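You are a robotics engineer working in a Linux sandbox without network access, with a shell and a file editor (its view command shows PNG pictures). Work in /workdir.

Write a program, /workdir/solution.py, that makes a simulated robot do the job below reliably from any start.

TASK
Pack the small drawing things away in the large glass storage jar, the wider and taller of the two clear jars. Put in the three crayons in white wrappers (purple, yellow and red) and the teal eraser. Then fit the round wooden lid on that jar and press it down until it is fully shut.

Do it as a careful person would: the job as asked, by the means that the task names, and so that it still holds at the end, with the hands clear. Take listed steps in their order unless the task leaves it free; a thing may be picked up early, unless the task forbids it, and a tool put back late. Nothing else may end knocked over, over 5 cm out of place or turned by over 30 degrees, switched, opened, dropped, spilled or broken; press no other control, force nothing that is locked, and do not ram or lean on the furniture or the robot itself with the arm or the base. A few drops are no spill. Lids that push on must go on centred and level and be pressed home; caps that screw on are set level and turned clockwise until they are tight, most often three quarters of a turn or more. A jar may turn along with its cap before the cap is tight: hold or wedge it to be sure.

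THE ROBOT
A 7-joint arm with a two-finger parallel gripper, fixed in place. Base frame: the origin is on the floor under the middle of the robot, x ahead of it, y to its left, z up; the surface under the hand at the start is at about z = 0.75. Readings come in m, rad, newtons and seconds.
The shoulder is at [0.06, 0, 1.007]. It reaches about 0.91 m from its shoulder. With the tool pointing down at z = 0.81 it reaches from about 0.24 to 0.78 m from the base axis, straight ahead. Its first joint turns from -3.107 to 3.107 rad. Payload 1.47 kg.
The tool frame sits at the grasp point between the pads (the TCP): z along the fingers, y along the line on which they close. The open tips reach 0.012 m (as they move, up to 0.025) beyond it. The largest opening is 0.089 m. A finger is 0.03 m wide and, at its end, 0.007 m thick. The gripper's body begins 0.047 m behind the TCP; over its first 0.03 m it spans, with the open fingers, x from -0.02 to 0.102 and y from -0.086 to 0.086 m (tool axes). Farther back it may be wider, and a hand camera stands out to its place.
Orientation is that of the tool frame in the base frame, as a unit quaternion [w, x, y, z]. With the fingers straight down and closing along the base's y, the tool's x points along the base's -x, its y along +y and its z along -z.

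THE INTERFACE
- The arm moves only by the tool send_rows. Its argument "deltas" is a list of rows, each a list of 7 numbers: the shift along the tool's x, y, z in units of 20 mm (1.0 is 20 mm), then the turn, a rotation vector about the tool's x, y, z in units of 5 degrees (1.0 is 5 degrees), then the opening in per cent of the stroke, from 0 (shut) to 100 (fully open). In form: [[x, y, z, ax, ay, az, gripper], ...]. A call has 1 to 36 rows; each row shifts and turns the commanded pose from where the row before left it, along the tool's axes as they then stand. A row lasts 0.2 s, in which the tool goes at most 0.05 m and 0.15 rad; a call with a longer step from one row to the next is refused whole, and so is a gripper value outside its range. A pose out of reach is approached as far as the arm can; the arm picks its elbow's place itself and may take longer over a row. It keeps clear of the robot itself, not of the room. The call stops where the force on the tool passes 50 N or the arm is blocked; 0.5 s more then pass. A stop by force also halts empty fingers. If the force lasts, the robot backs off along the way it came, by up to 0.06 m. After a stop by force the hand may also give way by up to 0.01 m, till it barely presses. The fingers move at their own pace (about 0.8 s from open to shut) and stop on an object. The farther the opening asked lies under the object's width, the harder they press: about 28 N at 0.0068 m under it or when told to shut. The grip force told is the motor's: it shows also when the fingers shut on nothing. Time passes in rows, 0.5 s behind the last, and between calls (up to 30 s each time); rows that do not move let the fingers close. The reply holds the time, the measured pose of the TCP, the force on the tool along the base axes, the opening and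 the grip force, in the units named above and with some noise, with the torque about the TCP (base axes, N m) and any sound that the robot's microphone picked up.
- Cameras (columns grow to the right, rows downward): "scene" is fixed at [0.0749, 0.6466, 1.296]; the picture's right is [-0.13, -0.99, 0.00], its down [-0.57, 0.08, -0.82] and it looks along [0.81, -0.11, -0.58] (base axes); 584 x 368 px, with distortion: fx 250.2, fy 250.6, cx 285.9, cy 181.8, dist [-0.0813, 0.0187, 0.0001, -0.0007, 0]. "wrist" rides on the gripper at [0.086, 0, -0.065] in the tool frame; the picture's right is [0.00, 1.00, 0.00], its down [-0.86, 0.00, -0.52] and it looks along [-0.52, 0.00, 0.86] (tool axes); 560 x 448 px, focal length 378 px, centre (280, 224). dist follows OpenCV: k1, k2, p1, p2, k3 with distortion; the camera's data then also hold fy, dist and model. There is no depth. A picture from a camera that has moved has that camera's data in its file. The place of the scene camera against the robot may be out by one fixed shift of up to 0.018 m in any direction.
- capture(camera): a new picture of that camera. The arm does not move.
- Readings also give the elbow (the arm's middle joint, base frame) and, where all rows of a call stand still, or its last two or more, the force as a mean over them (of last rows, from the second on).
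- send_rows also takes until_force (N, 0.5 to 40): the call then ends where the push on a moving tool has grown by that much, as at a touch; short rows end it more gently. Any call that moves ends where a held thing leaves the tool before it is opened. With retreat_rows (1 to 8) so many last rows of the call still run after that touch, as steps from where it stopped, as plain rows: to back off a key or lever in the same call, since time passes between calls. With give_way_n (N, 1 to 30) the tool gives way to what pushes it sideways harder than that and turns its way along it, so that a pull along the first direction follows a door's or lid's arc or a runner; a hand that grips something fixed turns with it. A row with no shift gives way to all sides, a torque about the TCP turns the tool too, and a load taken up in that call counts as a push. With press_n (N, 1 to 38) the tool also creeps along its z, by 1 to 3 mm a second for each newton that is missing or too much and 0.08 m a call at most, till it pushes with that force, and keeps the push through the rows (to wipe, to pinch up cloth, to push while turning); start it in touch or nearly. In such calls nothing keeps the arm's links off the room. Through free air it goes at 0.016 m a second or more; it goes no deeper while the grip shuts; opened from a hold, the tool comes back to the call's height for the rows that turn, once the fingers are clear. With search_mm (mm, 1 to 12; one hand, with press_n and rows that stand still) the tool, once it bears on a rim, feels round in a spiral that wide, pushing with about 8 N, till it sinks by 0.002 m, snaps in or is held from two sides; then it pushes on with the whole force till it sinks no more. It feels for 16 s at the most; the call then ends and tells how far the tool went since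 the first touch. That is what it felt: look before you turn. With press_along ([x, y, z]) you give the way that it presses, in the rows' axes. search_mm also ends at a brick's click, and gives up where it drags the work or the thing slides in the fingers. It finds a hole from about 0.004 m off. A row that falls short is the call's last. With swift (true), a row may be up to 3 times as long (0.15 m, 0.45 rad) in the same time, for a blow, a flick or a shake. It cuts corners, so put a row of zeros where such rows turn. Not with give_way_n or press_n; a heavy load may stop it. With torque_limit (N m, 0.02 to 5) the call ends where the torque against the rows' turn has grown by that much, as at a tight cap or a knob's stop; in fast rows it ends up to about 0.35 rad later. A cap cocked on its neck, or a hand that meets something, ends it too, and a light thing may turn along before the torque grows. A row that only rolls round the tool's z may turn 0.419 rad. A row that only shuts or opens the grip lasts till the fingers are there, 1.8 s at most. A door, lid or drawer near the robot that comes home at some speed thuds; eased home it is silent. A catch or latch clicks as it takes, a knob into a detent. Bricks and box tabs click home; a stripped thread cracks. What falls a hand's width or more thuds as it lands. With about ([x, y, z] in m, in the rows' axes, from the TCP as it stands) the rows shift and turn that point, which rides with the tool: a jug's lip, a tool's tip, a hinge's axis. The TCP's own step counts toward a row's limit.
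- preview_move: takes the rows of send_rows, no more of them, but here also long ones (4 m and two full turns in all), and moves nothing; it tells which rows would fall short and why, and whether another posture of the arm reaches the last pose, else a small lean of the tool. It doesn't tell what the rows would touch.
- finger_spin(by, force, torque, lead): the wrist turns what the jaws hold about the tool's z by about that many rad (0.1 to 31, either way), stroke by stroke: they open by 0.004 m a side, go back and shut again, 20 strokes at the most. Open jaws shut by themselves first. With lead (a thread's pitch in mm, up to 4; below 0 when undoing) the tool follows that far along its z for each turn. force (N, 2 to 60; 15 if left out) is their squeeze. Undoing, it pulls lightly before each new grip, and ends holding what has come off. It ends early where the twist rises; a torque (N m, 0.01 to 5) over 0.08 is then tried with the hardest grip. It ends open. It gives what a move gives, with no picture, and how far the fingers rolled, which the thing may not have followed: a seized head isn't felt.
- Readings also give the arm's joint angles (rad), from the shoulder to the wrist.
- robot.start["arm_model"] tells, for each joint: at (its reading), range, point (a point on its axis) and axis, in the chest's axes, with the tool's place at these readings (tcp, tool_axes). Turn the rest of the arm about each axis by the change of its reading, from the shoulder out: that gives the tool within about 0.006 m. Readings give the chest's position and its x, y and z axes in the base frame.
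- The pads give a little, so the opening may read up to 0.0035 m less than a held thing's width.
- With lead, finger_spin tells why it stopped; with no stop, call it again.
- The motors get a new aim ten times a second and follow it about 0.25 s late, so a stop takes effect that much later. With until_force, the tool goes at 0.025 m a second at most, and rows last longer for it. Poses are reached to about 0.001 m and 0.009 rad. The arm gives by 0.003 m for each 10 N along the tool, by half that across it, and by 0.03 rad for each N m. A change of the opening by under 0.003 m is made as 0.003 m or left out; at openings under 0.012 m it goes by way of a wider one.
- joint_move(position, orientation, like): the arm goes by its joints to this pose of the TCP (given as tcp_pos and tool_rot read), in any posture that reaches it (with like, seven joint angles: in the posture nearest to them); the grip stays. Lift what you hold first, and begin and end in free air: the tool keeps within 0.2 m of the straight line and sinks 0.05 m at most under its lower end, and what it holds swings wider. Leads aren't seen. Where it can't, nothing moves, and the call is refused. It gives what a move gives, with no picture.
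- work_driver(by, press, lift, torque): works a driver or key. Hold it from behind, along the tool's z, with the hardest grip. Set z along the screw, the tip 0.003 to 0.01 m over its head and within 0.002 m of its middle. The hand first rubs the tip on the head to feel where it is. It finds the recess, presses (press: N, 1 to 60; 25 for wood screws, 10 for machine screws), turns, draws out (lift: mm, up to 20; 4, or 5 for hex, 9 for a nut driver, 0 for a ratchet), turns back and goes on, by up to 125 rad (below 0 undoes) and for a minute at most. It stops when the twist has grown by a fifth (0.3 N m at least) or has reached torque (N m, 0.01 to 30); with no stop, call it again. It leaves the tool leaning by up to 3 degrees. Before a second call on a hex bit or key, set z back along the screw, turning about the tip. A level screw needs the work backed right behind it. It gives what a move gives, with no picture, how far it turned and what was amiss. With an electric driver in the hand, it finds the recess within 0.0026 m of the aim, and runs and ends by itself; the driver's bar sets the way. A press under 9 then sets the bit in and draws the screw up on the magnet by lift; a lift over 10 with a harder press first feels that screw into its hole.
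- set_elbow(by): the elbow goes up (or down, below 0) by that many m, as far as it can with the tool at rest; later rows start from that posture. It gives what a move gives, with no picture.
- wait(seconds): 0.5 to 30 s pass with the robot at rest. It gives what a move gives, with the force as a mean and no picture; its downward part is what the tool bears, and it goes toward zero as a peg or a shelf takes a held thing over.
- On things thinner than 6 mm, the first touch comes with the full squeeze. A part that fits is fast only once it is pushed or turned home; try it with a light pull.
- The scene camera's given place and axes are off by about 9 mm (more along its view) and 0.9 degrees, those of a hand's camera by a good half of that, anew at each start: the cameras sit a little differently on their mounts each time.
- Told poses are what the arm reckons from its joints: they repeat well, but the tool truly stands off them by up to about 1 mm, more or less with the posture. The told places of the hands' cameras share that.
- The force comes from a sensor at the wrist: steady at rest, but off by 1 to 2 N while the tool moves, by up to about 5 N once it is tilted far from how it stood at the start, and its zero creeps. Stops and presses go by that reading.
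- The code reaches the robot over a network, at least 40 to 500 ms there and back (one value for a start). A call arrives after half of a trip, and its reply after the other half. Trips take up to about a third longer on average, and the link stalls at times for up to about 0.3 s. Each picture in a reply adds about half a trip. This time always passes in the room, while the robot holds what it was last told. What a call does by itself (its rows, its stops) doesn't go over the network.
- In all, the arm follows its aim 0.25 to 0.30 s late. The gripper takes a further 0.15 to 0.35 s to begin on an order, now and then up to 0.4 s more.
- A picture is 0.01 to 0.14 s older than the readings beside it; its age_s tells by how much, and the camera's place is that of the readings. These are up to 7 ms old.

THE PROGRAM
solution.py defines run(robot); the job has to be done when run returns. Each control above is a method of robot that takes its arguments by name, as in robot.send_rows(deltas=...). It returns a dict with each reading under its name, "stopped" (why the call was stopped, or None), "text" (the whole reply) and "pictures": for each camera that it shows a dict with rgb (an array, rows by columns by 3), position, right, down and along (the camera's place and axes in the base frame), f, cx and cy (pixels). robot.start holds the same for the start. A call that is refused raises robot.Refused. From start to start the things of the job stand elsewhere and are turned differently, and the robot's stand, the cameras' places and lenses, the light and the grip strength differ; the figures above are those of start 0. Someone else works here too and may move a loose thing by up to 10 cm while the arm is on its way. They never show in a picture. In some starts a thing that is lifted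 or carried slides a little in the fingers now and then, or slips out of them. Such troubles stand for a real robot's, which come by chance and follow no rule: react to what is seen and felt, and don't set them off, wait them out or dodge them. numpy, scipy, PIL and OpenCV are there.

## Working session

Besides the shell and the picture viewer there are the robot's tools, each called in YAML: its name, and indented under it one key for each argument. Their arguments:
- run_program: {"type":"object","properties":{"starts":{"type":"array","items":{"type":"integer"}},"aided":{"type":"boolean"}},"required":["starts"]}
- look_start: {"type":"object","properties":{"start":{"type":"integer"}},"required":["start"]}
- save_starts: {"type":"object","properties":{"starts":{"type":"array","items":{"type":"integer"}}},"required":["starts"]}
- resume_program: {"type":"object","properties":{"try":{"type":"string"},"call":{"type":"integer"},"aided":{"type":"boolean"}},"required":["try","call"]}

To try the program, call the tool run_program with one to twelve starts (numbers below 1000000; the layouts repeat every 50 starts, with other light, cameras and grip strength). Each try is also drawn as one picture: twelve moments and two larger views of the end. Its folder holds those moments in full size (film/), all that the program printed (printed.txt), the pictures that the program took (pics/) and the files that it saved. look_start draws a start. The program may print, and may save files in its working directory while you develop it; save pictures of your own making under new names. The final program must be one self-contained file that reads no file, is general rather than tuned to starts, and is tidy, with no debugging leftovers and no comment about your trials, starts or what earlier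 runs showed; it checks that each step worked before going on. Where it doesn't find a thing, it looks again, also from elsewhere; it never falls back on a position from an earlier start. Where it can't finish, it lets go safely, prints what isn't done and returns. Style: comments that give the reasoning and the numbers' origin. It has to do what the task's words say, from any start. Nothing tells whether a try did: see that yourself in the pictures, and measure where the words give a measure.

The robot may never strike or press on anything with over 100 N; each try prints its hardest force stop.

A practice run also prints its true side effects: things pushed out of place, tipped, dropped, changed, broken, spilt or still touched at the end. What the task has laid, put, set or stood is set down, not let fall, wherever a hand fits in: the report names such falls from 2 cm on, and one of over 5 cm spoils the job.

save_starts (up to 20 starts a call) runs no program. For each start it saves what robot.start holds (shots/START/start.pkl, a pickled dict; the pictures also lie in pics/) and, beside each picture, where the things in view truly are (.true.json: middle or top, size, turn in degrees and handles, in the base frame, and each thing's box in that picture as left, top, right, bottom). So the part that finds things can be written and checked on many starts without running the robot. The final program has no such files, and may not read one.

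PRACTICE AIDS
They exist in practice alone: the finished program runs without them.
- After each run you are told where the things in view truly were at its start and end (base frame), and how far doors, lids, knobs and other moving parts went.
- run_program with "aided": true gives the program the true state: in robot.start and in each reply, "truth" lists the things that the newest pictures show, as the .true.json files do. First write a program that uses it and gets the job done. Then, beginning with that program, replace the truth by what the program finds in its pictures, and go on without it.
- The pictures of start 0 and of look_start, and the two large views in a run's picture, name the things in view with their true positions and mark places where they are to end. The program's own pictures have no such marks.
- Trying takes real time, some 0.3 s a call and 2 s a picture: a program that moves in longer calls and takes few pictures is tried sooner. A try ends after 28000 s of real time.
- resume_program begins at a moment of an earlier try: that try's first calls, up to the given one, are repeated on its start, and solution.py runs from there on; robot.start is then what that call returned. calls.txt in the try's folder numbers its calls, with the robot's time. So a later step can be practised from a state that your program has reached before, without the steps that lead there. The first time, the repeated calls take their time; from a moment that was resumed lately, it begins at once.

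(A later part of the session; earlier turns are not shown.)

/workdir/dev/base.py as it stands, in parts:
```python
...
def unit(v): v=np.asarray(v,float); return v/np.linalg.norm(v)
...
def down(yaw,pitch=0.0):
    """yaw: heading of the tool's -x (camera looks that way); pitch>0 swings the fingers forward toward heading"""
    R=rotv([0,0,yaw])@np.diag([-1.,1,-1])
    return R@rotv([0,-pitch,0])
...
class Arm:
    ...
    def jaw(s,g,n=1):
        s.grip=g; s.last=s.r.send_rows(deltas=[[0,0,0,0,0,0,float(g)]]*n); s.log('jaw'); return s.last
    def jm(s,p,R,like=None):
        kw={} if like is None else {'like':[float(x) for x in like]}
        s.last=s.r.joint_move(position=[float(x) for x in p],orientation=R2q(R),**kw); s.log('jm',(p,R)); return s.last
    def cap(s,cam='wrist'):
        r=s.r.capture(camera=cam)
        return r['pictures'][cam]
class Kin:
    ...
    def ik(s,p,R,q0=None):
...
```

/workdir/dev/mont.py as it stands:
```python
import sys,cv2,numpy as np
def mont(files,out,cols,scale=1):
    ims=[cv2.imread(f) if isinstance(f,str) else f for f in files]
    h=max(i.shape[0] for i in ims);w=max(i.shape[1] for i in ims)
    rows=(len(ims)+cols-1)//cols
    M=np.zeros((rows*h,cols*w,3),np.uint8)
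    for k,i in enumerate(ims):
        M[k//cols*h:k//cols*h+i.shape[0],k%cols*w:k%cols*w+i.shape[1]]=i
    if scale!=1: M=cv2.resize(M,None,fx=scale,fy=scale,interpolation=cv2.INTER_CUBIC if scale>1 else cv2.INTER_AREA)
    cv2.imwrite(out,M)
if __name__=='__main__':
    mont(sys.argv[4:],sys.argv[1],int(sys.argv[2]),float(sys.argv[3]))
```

```bash
cd /workdir; cat runs/008_start6/printed.txt | sed 's/ q \[[^]]*\]//' | cut -c1-260; python3 dev/mont.py v/a.png 4 0.85 $(ls runs/008_start6/pics/0*_wrist.png | sed -n '2,11p;22,30p')
```

```text
jm t=4.7 [0.4213, 0.3088, 0.9998] err [ 0.3 -0.2 -0.2] 0.004 F [-0.1, 0.0, 0.2] T [-0.01, -0.02, 0.01] op 0.0888 0.0 None []
go t=6.8 [0.4214, 0.309, 0.8071] err [0.4 0.  0.1] 0.005 F [0.2, -0.1, 0.0] T [0.01, 0.03, 0.0] op 0.0403 0.0 None []
go t=8.8 [0.4214, 0.3088, 0.777] err [ 0.4 -0.2  0. ] 0.005 F [0.0, 0.1, -0.2] T [-0.02, 0.0, 0.0] op 0.0403 0.0 None []
jaw t=11.3 [0.4214, 0.3088, 0.7771]  F [0.0, 0.3, 0.1] T [-0.04, -0.01, 0.01] op 0.0221 27.1 None []
go t=13.3 [0.4219, 0.3082, 1.0264] err [ 0.5 -0.6 -0.7] 0.011 F [0.4, 0.3, -1.0] T [-0.04, 0.05, 0.01] op 0.0221 27.7 None []
go t=15.6 [0.5823, 0.3678, 1.0308] err [0.3 0.8 0.8] 0.001 F [0.0, -0.2, -0.4] T [0.02, 0.01, 0.0] op 0.0221 26.9 None []
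go t=21.9 [0.5823, 0.3681, 0.8933] err [ 0.3  1.1 -0.7] 0.001 F [-0.1, 0.1, 0.0] T [-0.01, -0.01, 0.01] op 0.0221 27.8 None []
jaw t=23.8 [0.5824, 0.3681, 0.8937]  F [0.2, -0.1, 0.3] T [0.01, 0.03, 0.01] op 0.0287 0.0 None []
clock: 23.8
tcp_pos: [0.5824, 0.3681, 0.8937]
tool_rot: [0.0, 0.961, 0.277, 0.0]
wrist_force: [0.2, -0.1, 0.3]
mean force: [0.13, -0.02, 0.13]
ft_torque: [0.01, 0.03, 0.01]
opening: 0.0287
grasp_force: 0.0
joint angles: [0.674, 0.649, -0.086, 1.342, 0.056, 1.152, 0.019]
elbow: [0.234, 0.133, 1.2092]
joints allow a turn about the tool's z of: [3.316, -3.316]
chest position: [-0.0002, 0.0002, 1.0068]
chest axes: [[1.0, 0.0, 0.0], [0.0, 1.0, 0.0], [0.0, 0.0, 1.0]]
heard: thud
[([0.339, 0.378, 0.754], 63.0, 0), ([0.263, 0.485, 0.754], -125.0, 0), ([0.465, 0.385, 0.754], -136.0, 0)] [([0.582, 0.362, 0.761], -160.0, 0)] [([0.582, 0.367, 0.832], 81.0, 0)]
go t=25.5 [0.5819, 0.3671, 1.0302] err [-0.1  0.1  0.2] 0.002 F [0.2, -0.4, 0.6] T [0.05, 0.02, 0.0] op 0.0287 0.0 None []
jm t=28.2 [0.3272, 0.3558, 0.9998] err [-0.5  0.1 -0.2] 0.004 F [-0.3, 0.2, -0.1] T [-0.02, -0.04, -0.03] op 0.0287 0.1 None []
go t=30.0 [0.3218, 0.3435, 0.8113] err [0.6 0.4 0.2] 0.003 F [-0.4, 0.0, 0.4] T [-0.02, -0.04, -0.03] op 0.0399 0.0 None []
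go t=32.0 [0.3215, 0.3437, 0.7811] err [ 0.3  0.6 -0. ] 0.004 F [-0.1, -0.4, 0.0] T [0.04, -0.02, 0.0] op 0.0399 0.1 None []
jaw t=34.0 [0.3212, 0.3433, 0.7809]  F [-0.1, -0.4, 0.1] T [0.04, -0.01, 0.01] op 0.0 22.6 None []
go t=36.4 [0.3214, 0.3425, 1.0323] err [ 0.2 -0.8  1.4] 0.003 F [0.1, -0.1, -0.1] T [0.01, 0.01, 0.01] op 0.0 22.2 None []
go t=38.6 [0.5658, 0.3567, 1.0285] err [ 0.7  0.4 -1.5] 0.007 F [-0.1, 0.5, 0.8] T [-0.07, -0.01, 0.02] op 0.0 22.6 None []
go t=45.7 [0.5658, 0.3572, 0.8807] err [0.7 0.9 1.7] 0.007 F [0.1, 0.1, 0.6] T [0.0, -0.01, 0.03] op 0.0 22.5 stopped in row 30: the force on the tool changed by as much as was asked; the commanded pose now lies on the row's line, as far along as the tool got 
jaw t=47.6 [0.5654, 0.3568, 0.8833]  F [0.4, 0.4, 3.6] T [-0.04, 0.07, -0.01] op 0.0172 0.0 None []
clock: 47.6
tcp_pos: [0.5654, 0.3568, 0.8833]
tool_rot: [-0.002, 0.96, 0.281, 0.002]
wrist_force: [0.4, 0.4, 3.6]
mean force: [0.3, 0.19, 2.72]
ft_torque: [-0.04, 0.07, -0.01]
opening: 0.0172
grasp_force: 0.0
joint angles: [0.651, 0.576, -0.049, 1.491, 0.031, 1.072, 0.026]
elbow: [0.223, 0.1209, 1.224]
joints allow a turn about the tool's z of: [3.316, -3.316]
chest position: [-0.0003, 0.0002, 1.0068]
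chest axes: [[1.0, 0.0, 0.0001], [0.0, 1.0, 0.0], [-0.0001, 0.0, 1.0]]
[([0.381, 0.346, 0.754], 62.0, 142), ([0.263, 0.485, 0.754], -125.0, 0), ([0.465, 0.385, 0.754], -136.0, 0)] [([0.582, 0.362, 0.761], -160.0, 0)] [([0.582, 0.367, 0.832], 81.0, 0)]
go t=49.3 [0.5645, 0.3569, 1.0274] err [-0.6  0.6 -2.6] 0.003 F [0.4, -0.2, 0.4] T [0.03, 0.08, 0.01] op 0.0182 0.1 None []
jm t=51.5 [0.2484, 0.4645, 1.0002] err [-0.3 -0.   0.2] 0.004 F [0.6, -0.1, 0.2] T [0.0, 0.07, 0.04] op 0.0182 0.1 None []
go t=53.2 [0.241, 0.4536, 0.8105] err [ 0.4  0.6 -0.6] 0.006 F [0.3, -0.6, -0.2] T [0.07, 0.04, 0.04] op 0.0399 0.0 None []
go t=55.0 [0.2401, 0.4531, 0.7809] err [-0.5  0.1 -0.2] 0.003 F [0.1, -0.3, 0.1] T [0.04, 0.01, 0.03] op 0.0399 0.0 None []
jaw t=57.1 [0.2402, 0.453, 0.781]  F [0.0, -0.5, 0.1] T [0.06, 0.0, 0.03] op 0.0056 25.9 None []
go t=59.3 [0.24, 0.4531, 1.0318] err [-0.2  0.1  0.8] 0.003 F [0.3, -0.3, 0.5] T [0.0, 0.05, 0.03] op 0.0056 26.8 None []
go t=62.7 [0.5649, 0.3582, 1.0308] err [-0.2  1.9  0.8] 0.009 F [0.1, -0.2, 0.3] T [0.03, 0.02, 0.0] op 0.0056 26.7 None []
go t=70.0 [0.5656, 0.358, 0.8812] err [0.5 1.7 2.2] 0.004 F [0.2, -0.1, 0.4] T [0.01, 0.02, 0.01] op 0.0056 26.4 stopped in row 31: the force on the tool changed by as much as was asked; the commanded pose now lies on the row's line, as far along as the tool g
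jaw t=71.7 [0.5658, 0.3573, 0.8832]  F [0.8, -0.2, 2.9] T [-0.03, 0.06, 0.01] op 0.0175 0.1 None []
clock: 71.7
tcp_pos: [0.5658, 0.3573, 0.8832]
tool_rot: [-0.001, 0.96, 0.279, 0.001]
wrist_force: [0.8, -0.2, 2.9]
mean force: [0.65, -0.33, 2.18]
ft_torque: [-0.03, 0.06, 0.01]
opening: 0.0175
grasp_force: 0.1
joint angles: [0.878, 0.606, -0.349, 1.48, 0.223, 1.093, -0.08]
elbow: [0.2059, 0.1479, 1.2201]
joints allow a turn about the tool's z of: [3.491, -3.316]
chest position: [-0.0002, 0.0002, 1.0068]
chest axes: [[1.0, 0.0, 0.0], [0.0, 1.0, 0.0], [0.0, 0.0, 1.0]]
[([0.381, 0.346, 0.754], 62.0, 142), ([0.58, 0.372, 0.776], -160.0, 40), ([0.465, 0.385, 0.754], -136.0, 0)] [([0.581, 0.362, 0.761], -160.0, 0)] [([0.582, 0.367, 0.832], 81.0, 0)]
go t=74.0 [0.5658, 0.3563, 1.027] err [ 0.7 -0.  -3. ] 0.009 F [0.2, -0.3, 0.2] T [0.04, 0.03, 0.01] op 0.0182 0.2 None []
jm t=76.2 [0.447, 0.3681, 0.9995] err [-0.   0.5 -0.5] 0.006 F [0.4, 0.1, 0.1] T [-0.01, 0.04, 0.02] op 0.0182 0.1 None []
go t=77.8 [0.4359, 0.3585, 0.8114] err [-1.   0.7  0.3] 0.005 F [0.0, 0.0, -0.4] T [0.02, -0.02, -0.01] op 0.0399 0.1 None []
go t=79.9 [0.4365, 0.3577, 0.781] err [-0.4 -0.1 -0.1] 0.004 F [0.1, -0.4, 0.2] T [0.04, 0.01, 0.02] op 0.0399 0.1 None []
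jaw t=82.1 [0.4373, 0.357, 0.7808]  F [0.5, -0.2, 0.3] T [0.01, 0.06, 0.04] op 0.0056 27.0 None []
go t=84.1 [0.4361, 0.3568, 1.0314] err [-1.2 -0.2  0.6] 0.004 F [0.2, -0.2, -0.2] T [0.04, 0.0, 0.02] op 0.0056 26.5 None []
go t=86.0 [0.566, 0.3572, 1.0304] err [0.9 0.9 0.4] 0.008 F [0.2, 0.2, 0.5] T [-0.02, 0.03, 0.0] op 0.0056 26.7 None []
go t=93.3 [0.5661, 0.3573, 0.881] err [1. 1. 2.] 0.002 F [-0.2, 0.1, 0.5] T [-0.03, -0.03, 0.01] op 0.0056 27.0 stopped in row 31: the force on the tool changed by as much as was asked; the commanded pose now lies on the row's line, as far along as the tool go
jaw t=95.0 [0.5664, 0.3573, 0.883]  F [1.2, 1.4, 2.7] T [-0.09, 0.09, 0.0] op 0.0175 0.0 None []
clock: 95.0
tcp_pos: [0.5664, 0.3573, 0.883]
tool_rot: [-0.001, 0.961, 0.278, 0.002]
wrist_force: [1.2, 1.4, 2.7]
mean force: [0.48, 0.65, 2.23]
ft_torque: [-0.09, 0.09, 0.0]
opening: 0.0175
grasp_force: 0.0
joint angles: [0.71, 0.583, -0.124, 1.484, 0.079, 1.077, 0.005]
elbow: [0.2201, 0.1289, 1.2229]
joints allow a turn about the tool's z of: [3.316, -3.316]
chest position: [-0.0002, 0.0002, 1.0068]
chest axes: [[1.0, 0.0, 0.0], [0.0, 1.0, 0.0], [0.0, 0.0, 1.0]]
[([0.381, 0.346, 0.754], 62.0, 142), ([0.58, 0.372, 0.775], -161.0, 40), ([0.571, 0.379, 0.778], -142.0, 155)] [([0.581, 0.362, 0.761], -160.0, 0)] [([0.581, 0.367, 0.832], 81.0, 0)]
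go t=97.3 [0.5647, 0.3561, 1.0278] err [-0.4 -0.2 -2.2] 0.006 F [-0.1, 0.1, 0.6] T [-0.01, -0.01, 0.01] op 0.0182 0.1 None []
go t=101.3 [0.6368, 0.1161, 1.0014] err [0.8 1.6 1.4] 0.004 F [-0.1, 0.2, 0.3] T [-0.03, -0.01, 0.01] op 0.0888 0.0 None []
go t=104.5 [0.6362, 0.1149, 0.7759] err [ 0.2  0.4 -0.1] 0.004 F [0.3, 0.0, 0.2] T [0.0, 0.05, 0.02] op 0.0888 0.0 None []
go t=107.0 [0.6265, 0.1288, 0.7758] err [ 0.   0.2 -0.2] 0.006 F [0.3, -0.1, 0.7] T [0.02, 0.02, 0.01] op 0.0888 0.0 None []
jaw t=108.2 [0.6264, 0.1289, 0.7761]  F [-0.2, -0.1, 1.2] T [0.05, -0.01, 0.03] op 0.0888 17.1 None []
jaw t=109.4 [0.6264, 0.1289, 0.7761]  F [-0.2, -0.3, 0.9] T [0.04, 0.05, 0.02] op 0.0888 27.2 None []
go t=112.6 [0.6259, 0.1283, 0.955] err [-0.5 -0.6 -1.1] 0.004 F [-0.2, 0.2, 0.1] T [-0.04, -0.04, 0.01] op 0.0888 27.8 None []
[([0.606, 0.158, 0.941], 135.0, 0)]
go t=116.3 [0.6023, 0.3372, 0.9566] err [ 0.4 -0.1  1.6] 0.004 F [-0.3, 0.1, -0.2] T [-0.02, -0.04, 0.01] op 0.0888 27.6 None []
[([0.582, 0.367, 0.943], 135.0, 0)]
go t=120.0 [0.6025, 0.337, 0.9322] err [ 0.6 -0.3 12.2] 0.006 F [0.0, 0.0, 0.6] T [0.0, 0.04, 0.01] op 0.0884 26.6 stopped in row 15: the force on the tool changed by as much as was asked; the commanded pose now lies on the row's line, as far along as the tool
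[([0.582, 0.367, 0.918], 135.0, 0)]
jaw t=121.3 [0.6025, 0.337, 0.9322]  F [0.0, -0.2, 0.3] T [0.04, 0.02, 0.01] op 0.0888 0.0 None []
[([0.582, 0.367, 0.918], 135.0, 0)]
go t=122.3 [0.6083, 0.3282, 0.9814] err [ 0.2 -0.5 -0.8] 0.008 F [-0.4, 0.4, -0.2] T [-0.05, -0.06, 0.01] op 0.0888 0.2 None []
go t=123.9 [0.5815, 0.3674, 0.9799] err [-0.5  0.4 -0.1] 0.006 F [0.3, -0.3, 0.2] T [0.05, 0.06, 0.0] op 0.0 19.9 None []
jaw t=124.7 [0.5816, 0.3673, 0.9801]  F [0.4, -0.1, 0.4] T [0.03, 0.07, 0.0] op 0.0 20.2 None []
go t=126.8 [0.5822, 0.3676, 0.9554] err [ 0.2  0.6 15.4] 0.005 F [0.2, -0.2, 2.8] T [0.07, 0.04, 0.0] op 0.0 21.8 stopped in row 8: the force on the tool changed by as much as was asked; the commanded pose now lies on the row's line, as far along as the tool g
[([0.582, 0.367, 0.918], 135.0, 0)]
press t=128.4 [0.5825, 0.3677, 0.9553]  F [-0.6, -0.5, 5.5] T [0.01, 0.06, 0.01] op 0.0 22.4 None []
[([0.582, 0.367, 0.918], 135.0, 0)] chest axes: [[1.0, 0.0, 0.0001], [0.0, 1.0, 0.0001], [-0.0001, -0.0001, 1.0]] None
press t=130.1 [0.5829, 0.3675, 0.9552]  F [-0.9, -0.2, 9.8] T [-0.01, 0.06, 0.0] op 0.0 21.5 None []
[([0.582, 0.367, 0.918], 135.0, 0)] chest axes: [[1.0, 0.0, 0.0002], [0.0, 1.0, 0.0001], [-0.0002, -0.0001, 1.0]] None
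press t=131.7 [0.5831, 0.3676, 0.9551]  F [-2.6, -1.5, 14.9] T [-0.03, 0.1, 0.0] op 0.0 22.0 None []
[([0.583, 0.367, 0.918], 135.0, 0)] chest axes: [[1.0, 0.0, 0.0003], [0.0, 1.0, 0.0002], [-0.0003, -0.0002, 1.0]] None
press t=133.2 [0.5827, 0.3673, 0.9541]  F [-3.7, -3.6, 20.2] T [-0.01, 0.24, 0.01] op 0.0 22.0 None []
[([0.582, 0.367, 0.917], 135.0, 0)] heard: snap None
press t=134.8 [0.5831, 0.3676, 0.9542]  F [-5.2, -4.0, 25.1] T [-0.09, 0.24, 0.01] op 0.0 21.4 None []
[([0.583, 0.367, 0.917], 135.0, 0)] chest axes: [[1.0, 0.0, 0.0006], [0.0, 1.0, 0.0004], [-0.0006, -0.0004, 1.0]] None
press t=136.4 [0.5836, 0.3679, 0.9544]  F [-6.4, -4.7, 30.8] T [-0.11, 0.3, 0.01] op 0.0 21.9 None []
[([0.583, 0.368, 0.917], 135.0, 0)] chest axes: [[1.0, 0.0, 0.0008], [0.0, 1.0, 0.0005], [-0.0008, -0.0005, 1.0]] None
press t=138.1 [0.5844, 0.3684, 0.9545]  F [-7.3, -5.1, 35.3] T [-0.13, 0.34, 0.01] op 0.0 21.4 None []
[([0.584, 0.368, 0.917], 135.0, 1)] chest axes: [[1.0, 0.0, 0.0009], [0.0, 1.0, 0.0006], [-0.0009, -0.0006, 1.0]] None
press t=139.7 [0.5842, 0.3682, 0.9544]  F [-7.7, -5.2, 37.7] T [-0.15, 0.37, 0.01] op 0.0 22.4 None []
[([0.584, 0.368, 0.917], 135.0, 1)] chest axes: [[1.0, 0.0, 0.0009], [0.0, 1.0, 0.0006], [-0.0009, -0.0006, 1.0]] None
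go t=141.4 [0.5805, 0.3675, 0.9696] err [ -1.5   0.5 -30.4] 0.024 F [0.2, -0.1, 0.4] T [0.02, 0.03, 0.01] op 0.0 20.4 None []
[([0.583, 0.367, 0.917], 135.0, 0)]
go t=142.9 [0.6492, 0.267, 0.9501] err [ 0.1 -0.5  0.1] 0.007 F [0.4, -0.5, -0.3] T [0.04, 0.08, 0.01] op 0.0888 0.1 None []
```

View /workdir/v/a.png

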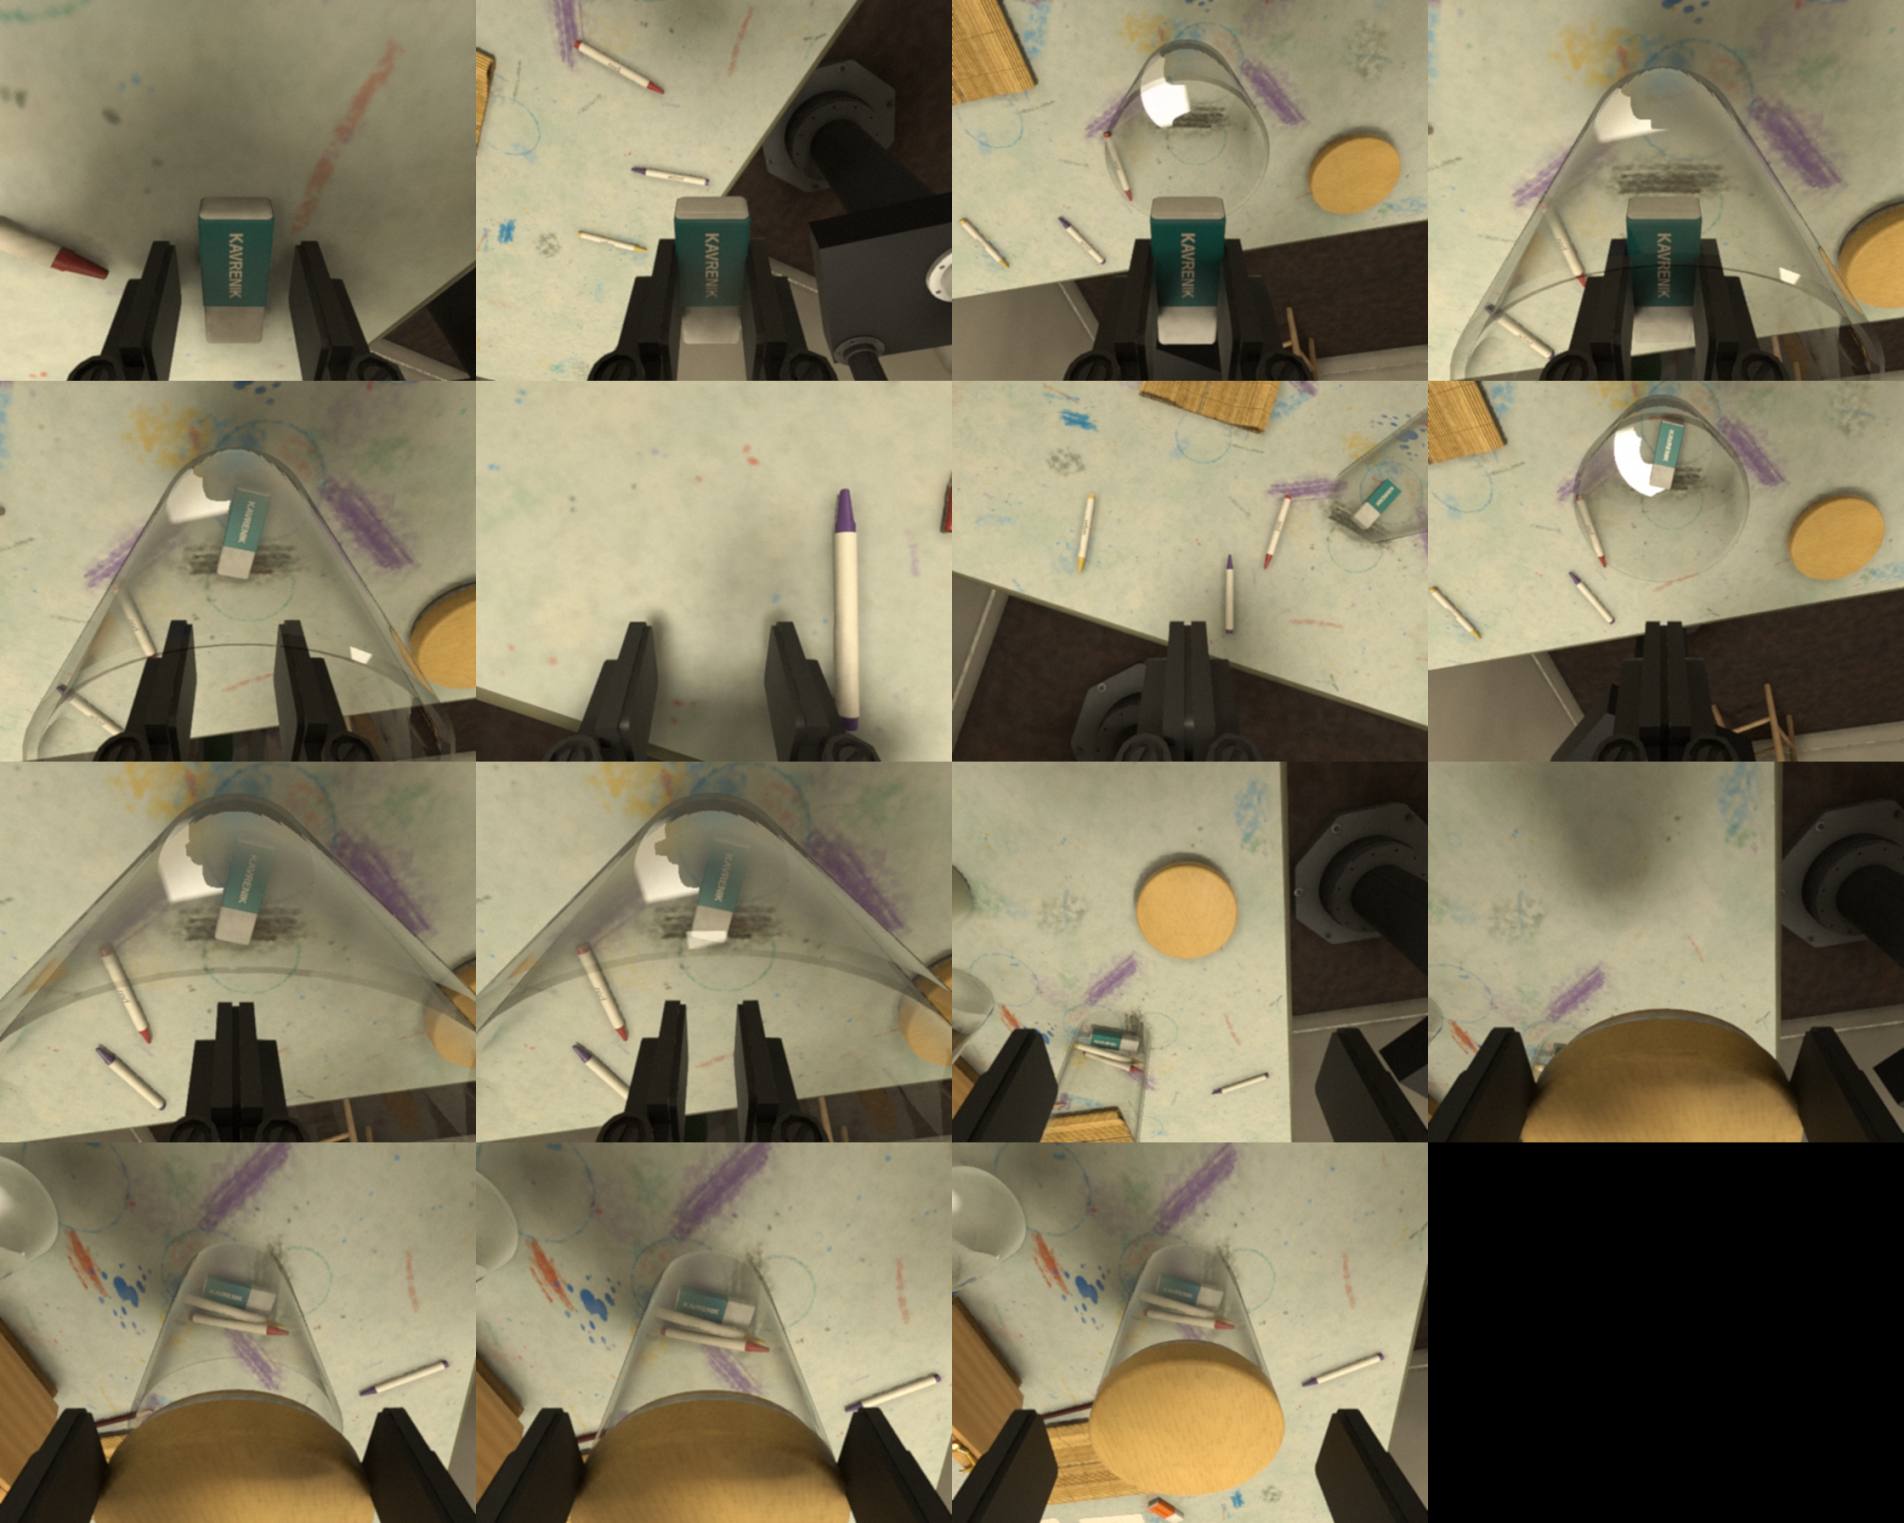

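```bash
cd /workdir; cat > dev/lay.py <<'E'
exec(open('dev/base.py').read())
import json
def truth(s):
    th={}
    for c in ['scene','wrist']:
        for t in json.load(open(f'shots/{s}/pics/000_{c}.true.json'))['things']:
            th[(t['name'],tuple(t.get('centre',[0,0,0])))]=t
    return list(th.values())
def seg(t):
    c=np.array(t['centre'][:2]); d=np.array([np.cos(np.radians(t['yaw'])),np.sin(np.radians(t['yaw']))])
    return c+np.linspace(-.5,.5,21)[:,None]*d*t['size'][0]
if __name__=='__main__':
  im=np.full((900,1200,3),255,np.uint8)
  U=np.array([-1,1])/2**.5; V=np.array([1,1])/2**.5
  for s in range(40):
    d=pickle.load(open(f'shots/{s}/start.pkl','rb')); p=d['pictures']['wrist']
    g=cv2.GaussianBlur(p['rgb'],(0,0),1.5)[...,1]
    # table edge distance along V
    vs=np.arange(0.25,0.6,0.002); prof=[]
    for v in vs:
        X=np.c_[np.outer(np.linspace(-0.4,0.5,60),U)+v*V,np.full(60,.75)]-p['position']
        u=p['f']*(X@p['right'])/(X@p['along'])+p['cx']; w=p['f']*(X@p['down'])/(X@p['along'])+p['cy']
        ok=(u>0)&(u<559)&(w>0)&(w<280)
        prof.append(np.median(g[w[ok].astype(int),u[ok].astype(int)]) if ok.sum()>3 else np.nan)
    ed=vs[np.nanargmax(np.diff(prof))]
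    T=truth(s); J=np.array([t for t in T if t['name']=='glass storage jar'][0]['centre'][:2])
    it=[t for t in T if t['name'] in('crayon','eraser')]
    dj=[round(np.linalg.norm(seg(t)-J,axis=1).min()-.05,3) for t in it]
    dc=[round(np.linalg.norm(np.array(t['centre'][:2])-J)-.05,3) for t in it]
    dm=min(np.linalg.norm(seg(a)[:,None]-seg(b)[None],axis=2).min() for i,a in enumerate(it) for b in it[:i])
    print(s,'edge %.3f'%ed,'jar v %.3f u %.3f'%(J@V-ed,J@U),'min end/centre to wall',min(dj),min(dc),'mutual %.3f'%dm,'v',np.round([np.array(t['centre'][:2])@V-ed for t in it],2),'u',np.round([np.array(t['centre'][:2])@U for t in it],2))
E
python3 dev/lay.py
cat > dev/e4.py <<'E'
def run(robot):
    a=Arm(robot); k=Kin(robot.start)
    c=robot.start['pictures']['scene']
    ax=unit(np.r_[c['along'][:2],0])
    p=c['position']+ax*0.33+[0,0,-0.2]
    az=np.arctan2(ax[1],ax[0])
    for dy in (0,np.pi/2,np.pi):
        R=down(az+dy+np.pi)
        a.jm(p,R,k.ik(p,R))
        for g in (100,0):
            a.jaw(g,2); a.cap('scene')
E
cat dev/base.py dev/e4.py > solution.py
```

```text
0 edge 0.436 jar v 0.238 u -0.309 min end/centre to wall 0.198 0.212 mutual 0.063 v [0.19 0.18 0.04 0.18] u [ 0.11  0.22 -0.03 -0.05]
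1 edge 0.486 jar v 0.042 u -0.077 min end/centre to wall 0.143 0.189 mutual 0.073 v [0.05 0.21 0.1  0.17] u [0.25 0.09 0.41 0.3 ]
2 edge 0.440 jar v 0.138 u -0.089 min end/centre to wall 0.092 0.092 mutual 0.055 v [0.09 0.02 0.11 0.15] u [0.04 0.2  0.15 0.23]
3 edge 0.386 jar v 0.062 u -0.053 min end/centre to wall 0.091 0.113 mutual 0.082 v [0.19 0.13 0.18 0.02] u [0.05 0.18 0.35 0.15]
4 edge 0.440 jar v 0.129 u 0.079 min end/centre to wall 0.056 0.09 mutual 0.148 v [0.02 0.24 0.08 0.25] u [-0.    0.18  0.23 -0.05]
5 edge 0.390 jar v 0.058 u -0.177 min end/centre to wall 0.067 0.074 mutual 0.055 v [0.08 0.13 0.05 0.14] u [-0.06  0.07  0.3   0.29]
6 edge 0.432 jar v 0.239 u -0.152 min end/centre to wall 0.048 0.068 mutual 0.045 v [0.07 0.1  0.17 0.08] u [ 0.03  0.16 -0.06 -0.08]
7 edge 0.434 jar v 0.089 u 0.132 min end/centre to wall 0.081 0.106 mutual 0.072 v [0.07 0.22 0.13 0.11] u [-0.1   0.32  0.42  0.29]
8 edge 0.442 jar v 0.231 u -0.083 min end/centre to wall 0.158 0.158 mutual 0.052 v [0.05 0.06 0.24 0.05] u [0.14 0.21 0.34 0.02]
9 edge 0.390 jar v 0.091 u 0.110 min end/centre to wall 0.079 0.111 mutual 0.078 v [0.05 0.24 0.06 0.2 ] u [ 0.27  0.26  0.39 -0.02]
10 edge 0.482 jar v 0.248 u -0.007 min end/centre to wall 0.072 0.111 mutual 0.121 v [0.06 0.23 0.02 0.17] u [-0.04  0.15  0.36  0.36]
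11 edge 0.436 jar v 0.163 u -0.136 min end/centre to wall 0.109 0.136 mutual 0.045 v [0.02 0.09 0.17 0.14] u [0.   0.24 0.27 0.05]
12 edge 0.436 jar v 0.155 u -0.127 min end/centre to wall 0.08 0.092 mutual 0.054 v [0.22 0.01 0.15 0.22] u [ 0.08  0.1   0.27 -0.  ]
13 edge 0.394 jar v 0.251 u -0.083 min end/centre to wall 0.076 0.118 mutual 0.067 v [0.03 0.09 0.16 0.06] u [ 0.21 -0.13  0.06 -0.02]
14 edge 0.440 jar v 0.228 u -0.236 min end/centre to wall 0.132 0.16 mutual 0.102 v [0.25 0.13 0.03 0.07] u [ 0.    0.22  0.13 -0.1 ]
15 edge 0.438 jar v 0.188 u -0.087 min end/centre to wall 0.057 0.058 mutual 0.178 v [0.08 0.25 0.19] u [-0.09  0.05  0.28]
16 edge 0.432 jar v 0.216 u -0.154 min end/centre to wall 0.063 0.065 mutual 0.049 v [0.16 0.08 0.18 0.05] u [-0.05 -0.    0.3   0.18]
17 edge 0.444 jar v 0.230 u -0.152 min end/centre to wall 0.112 0.154 mutual 0.045 v [0.09 0.22 0.03 0.2 ] u [-0.01  0.21 -0.    0.12]
18 edge 0.446 jar v 0.057 u -0.157 min end/centre to wall 0.04 0.084 mutual 0.061 v [0.21 0.19 0.05 0.2 ] u [-0.   -0.12  0.07 -0.2 ]
19 edge 0.436 jar v 0.048 u -0.087 min end/centre to wall 0.103 0.103 mutual 0.154 v [0.2  0.05 0.1  0.26] u [-0.12  0.3   0.1   0.27]
20 edge 0.444 jar v 0.232 u -0.074 min end/centre to wall 0.093 0.1 mutual 0.070 v [0.09 0.22 0.02 0.12] u [-0.02  0.16  0.2   0.21]
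21 edge 0.434 jar v 0.189 u -0.175 min end/centre to wall 0.07 0.072 mutual 0.086 v [0.08 0.23 0.22 0.08] u [-0.13  0.14 -0.05  0.03]
22 edge 0.478 jar v 0.247 u -0.165 min end/centre to wall 0.085 0.089 mutual 0.136 v [0.25 0.24 0.07 0.03] u [ 0.19 -0.03  0.38 -0.04]
23 edge 0.492 jar v 0.253 u -0.177 min end/centre to wall 0.11 0.148 mutual 0.035 v [0.08 0.06 0.11 0.21] u [-0.09  0.33  0.35  0.2 ]
24 edge 0.436 jar v 0.243 u -0.134 min end/centre to wall 0.151 0.173 mutual 0.078 v [0.11 0.23 0.04 0.17] u [0.1  0.09 0.31 0.22]
25 edge 0.392 jar v 0.237 u -0.237 min end/centre to wall 0.158 0.177 mutual 0.022 v [0.15 0.07 0.15 0.09] u [ 0.17 -0.09  0.06  0.24]
26 edge 0.440 jar v 0.133 u -0.120 min end/centre to wall 0.08 0.084 mutual 0.027 v [0.13 0.05 0.12 0.19] u [ 0.07  0.31  0.22 -0.  ]
27 edge 0.494 jar v 0.209 u -0.018 min end/centre to wall 0.113 0.126 mutual 0.103 v [0.06 0.07 0.24] u [0.07 0.21 0.24]
28 edge 0.438 jar v 0.105 u -0.156 min end/centre to wall 0.021 0.043 mutual 0.081 v [0.04 0.22 0.13 0.19] u [-0.08 -0.07  0.22  0.07]
29 edge 0.390 jar v 0.159 u -0.063 min end/centre to wall 0.044 0.074 mutual 0.058 v [0.02 0.04 0.11 0.1 ] u [ 0.06 -0.07  0.17  0.26]
30 edge 0.440 jar v 0.189 u -0.064 min end/centre to wall 0.119 0.121 mutual 0.099 v [0.02 0.11 0.08 0.19] u [-0.05  0.31  0.13  0.16]
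31 edge 0.380 jar v 0.219 u -0.138 min end/centre to wall 0.091 0.1 mutual 0.029 v [0.23 0.18 0.11 0.11] u [ 0.21  0.04  0.24 -0.03]
32 edge 0.382 jar v 0.047 u -0.159 min end/centre to wall 0.03 0.055 mutual 0.080 v [0.14 0.04 0.09 0.2 ] u [-0.2   0.08  0.18  0.09]
33 edge 0.436 jar v 0.249 u -0.087 min end/centre to wall 0.064 0.098 mutual 0.043 v [0.07 0.21 0.18 0.07] u [-0.09  0.22  0.04  0.08]
34 edge 0.384 jar v 0.162 u -0.151 min end/centre to wall 0.035 0.066 mutual 0.058 v [0.14 0.21 0.07 0.18] u [ 0.21  0.   -0.08  0.12]
35 edge 0.494 jar v 0.238 u -0.202 min end/centre to wall 0.127 0.172 mutual 0.034 v [0.15 0.07 0.19 0.24] u [ 0.15 -0.06  0.31  0.18]
36 edge 0.440 jar v 0.214 u -0.050 min end/centre to wall 0.113 0.139 mutual 0.070 v [0.05 0.08 0.13 0.03] u [-0.14  0.28  0.39  0.01]
37 edge 0.444 jar v 0.211 u -0.118 min end/centre to wall 0.066 0.083 mutual 0.077 v [0.05 0.09 0.2  0.12] u [ 0.1  -0.06  0.07  0.31]
38 edge 0.440 jar v 0.184 u -0.077 min end/centre to wall 0.055 0.086 mutual 0.049 v [0.05 0.05 0.18 0.17] u [-0.1   0.31  0.35  0.17]
39 edge 0.386 jar v 0.233 u -0.220 min end/centre to wall 0.091 0.135 mutual 0.307 v [0.06 0.23] u [-0.15  0.14]
```

run_program:
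  starts: [6]

```text
start 6: the program ran to its end; ended at 23 s after 15 calls; force stops 0; side effects: none; picture: runs/009_start6/film.png
truly, at the start (base frame, m): crayon middle [0.339, 0.378, 0.754], turned 63.0 degrees; glass storage jar middle [0.582, 0.367, 0.832], turned 81.0 degrees; crayon middle [0.263, 0.485, 0.754], turned -125.0 degrees; crayon middle [0.465, 0.385, 0.754], turned -136.0 degrees; eraser middle [0.421, 0.309, 0.756], turned 165.0 degrees; lid middle [0.608, 0.156, 0.763], turned 135.0 degrees
truly, at the end (base frame, m): crayon middle [0.339, 0.378, 0.754], turned 63.0 degrees; glass storage jar middle [0.582, 0.367, 0.832], turned 81.0 degrees; crayon middle [0.263, 0.485, 0.754], turned -125.0 degrees; crayon middle [0.465, 0.385, 0.754], turned -136.0 degrees; eraser middle [0.421, 0.309, 0.756], turned 165.0 degrees; eraser middle [0.396, 0.693, 0.756], turned 165.0 degrees
jm t=5.5 [0.3168, 0.4142, 1.0972] err [ 0.1 -0.2  0. ] 0.003 F [0.3, 0.2, 0.1] T [-0.04, 0.04, 0.0] op 0.0888 0.0 q [1.168, 0.037, -0.154, 1.627, 0.003, 1.478, 1.737] None []
jaw t=6.6 [0.3168, 0.4141, 1.0971]  F [0.0, 0.2, 0.2] T [-0.02, 0.01, 0.0] op 0.0888 0.1 q [1.168, 0.035, -0.154, 1.627, 0.003, 1.478, 1.735] None []
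jaw t=9.1 [0.3168, 0.4141, 1.0971]  F [0.3, 0.1, 0.3] T [-0.02, 0.05, 0.0] op 0.0 21.8 q [1.168, 0.035, -0.154, 1.627, 0.003, 1.478, 1.735] None []
jm t=11.8 [0.3169, 0.4141, 1.097] err [ 0.2 -0.3 -0.2] 0.002 F [0.1, 0.2, 0.5] T [-0.03, 0.03, 0.0] op 0.0 21.6 q [1.103, 0.035, -0.089, 1.627, 0.003, 1.477, 0.168] None []
jaw t=13.8 [0.3169, 0.4142, 1.097]  F [0.2, 0.2, 0.2] T [-0.03, 0.03, 0.0] op 0.0888 0.1 q [1.103, 0.035, -0.089, 1.627, 0.003, 1.477, 0.168] None []
jaw t=15.9 [0.3169, 0.4142, 1.097]  F [0.1, -0.1, 0.2] T [0.01, 0.02, 0.01] op 0.0 22.7 q [1.103, 0.035, -0.089, 1.627, 0.003, 1.477, 0.168] None []
jm t=18.6 [0.3169, 0.4141, 1.0969] err [ 0.2 -0.3 -0.3] 0.003 F [0.3, 0.0, 0.1] T [0.0, 0.05, 0.01] op 0.0 22.2 q [1.042, 0.035, -0.026, 1.628, 0.002, 1.477, -1.405] None []
jaw t=20.6 [0.317, 0.4141, 1.0969]  F [0.4, -0.2, 0.0] T [0.02, 0.06, 0.0] op 0.0888 0.0 q [1.042, 0.035, -0.026, 1.628, 0.002, 1.477, -1.405] None []
jaw t=22.7 [0.317, 0.4141, 1.0969]  F [0.1, -0.1, 0.1] T [0.01, 0.01, 0.0] op 0.0 22.1 q [1.042, 0.035, -0.026, 1.628, 0.002, 1.477, -1.405] None []
```

```bash
cd /workdir; cat > dev/gv.py <<'E'
exec(open('dev/base.py').read())
import json,glob
from mont import mont
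fs=sorted(glob.glob('runs/009_start6/pics/*scene.png'))[1:]
out=[]
for i,f in enumerate(fs):
    c=json.load(open(f[:-4]+'.json')); im=cv2.imread(f)
    ax=unit(np.r_[c['along'][:2],0]); p=np.array(c['position'])+ax*0.33+[0,0,-0.2]
    # resample the picture on the vertical plane through the tool axis
    side=np.cross(ax,[0,0,1.])
    s=np.arange(-.14,.14,.0005); z=np.arange(.26,-.04,-.0005)
    X=p+s[None,:,None]*side+z[:,None,None]*np.array([0,0,1.])-c['position']
    Rm=np.array([c['right'],c['down'],c['along']])
    uv=cv2.projectPoints((X@Rm.T).reshape(-1,3),np.zeros(3),np.zeros(3),np.array([[c['f'],0,c['cx']],[0,c['fy'],c['cy']],[0,0,1]]),np.array(c['dist'],float))[0].reshape(len(z),len(s),2).astype(np.float32)
    o=cv2.remap(im,uv[...,0],uv[...,1],cv2.INTER_CUBIC)
    o=(255*(o/255.)**0.6).astype(np.uint8)
    o[::40,::4]=(0,0,255); o[::4,::40]=(0,0,255); o[520,:]=(255,0,0); o[:,280]=(255,0,0)
    out.append(o)
mont([out[i] for i in (0,2,4,1,3,5)],'v/a.png',3)
E
PYTHONPATH=dev python3 dev/gv.py
```

```text
Traceback (most recent call last):
  File "/workdir/dev/gv.py", line 1, in <module>
    exec(open('dev/base.py').read())
    ~~~~^^^^^^^^^^^^^^^^^^^^^^^^^^^^
  File "<string>", line 1, in <module>
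ModuleNotFoundError: No module named 'cv2'
```

View /workdir/v/a.png

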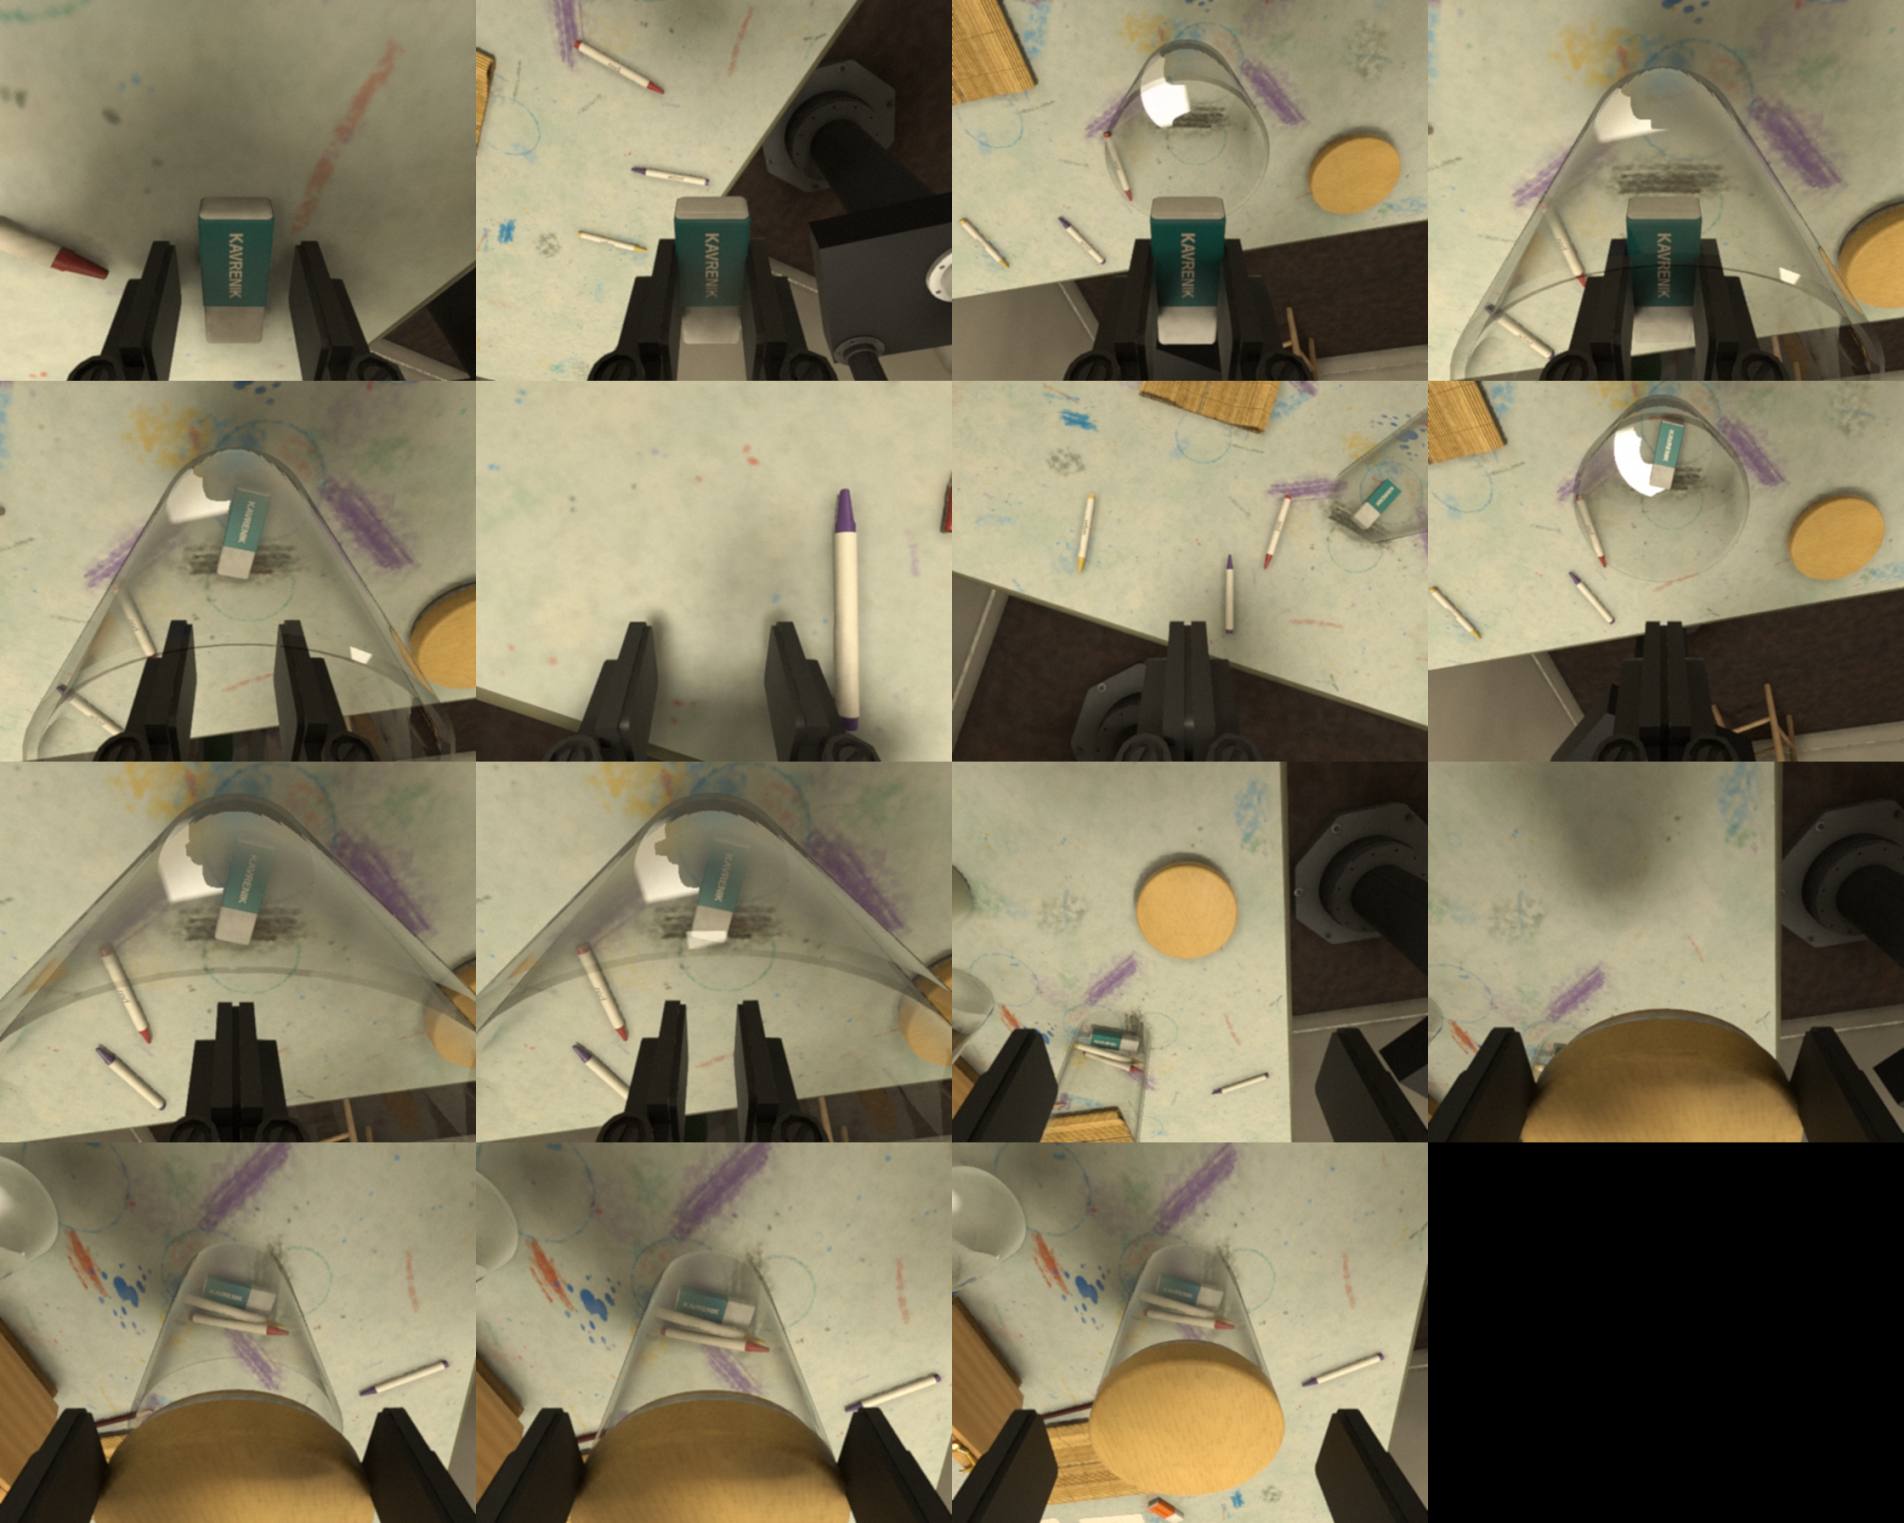

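```bash
cd /workdir; python3 dev/gv.py
```

```text
(no output)
```

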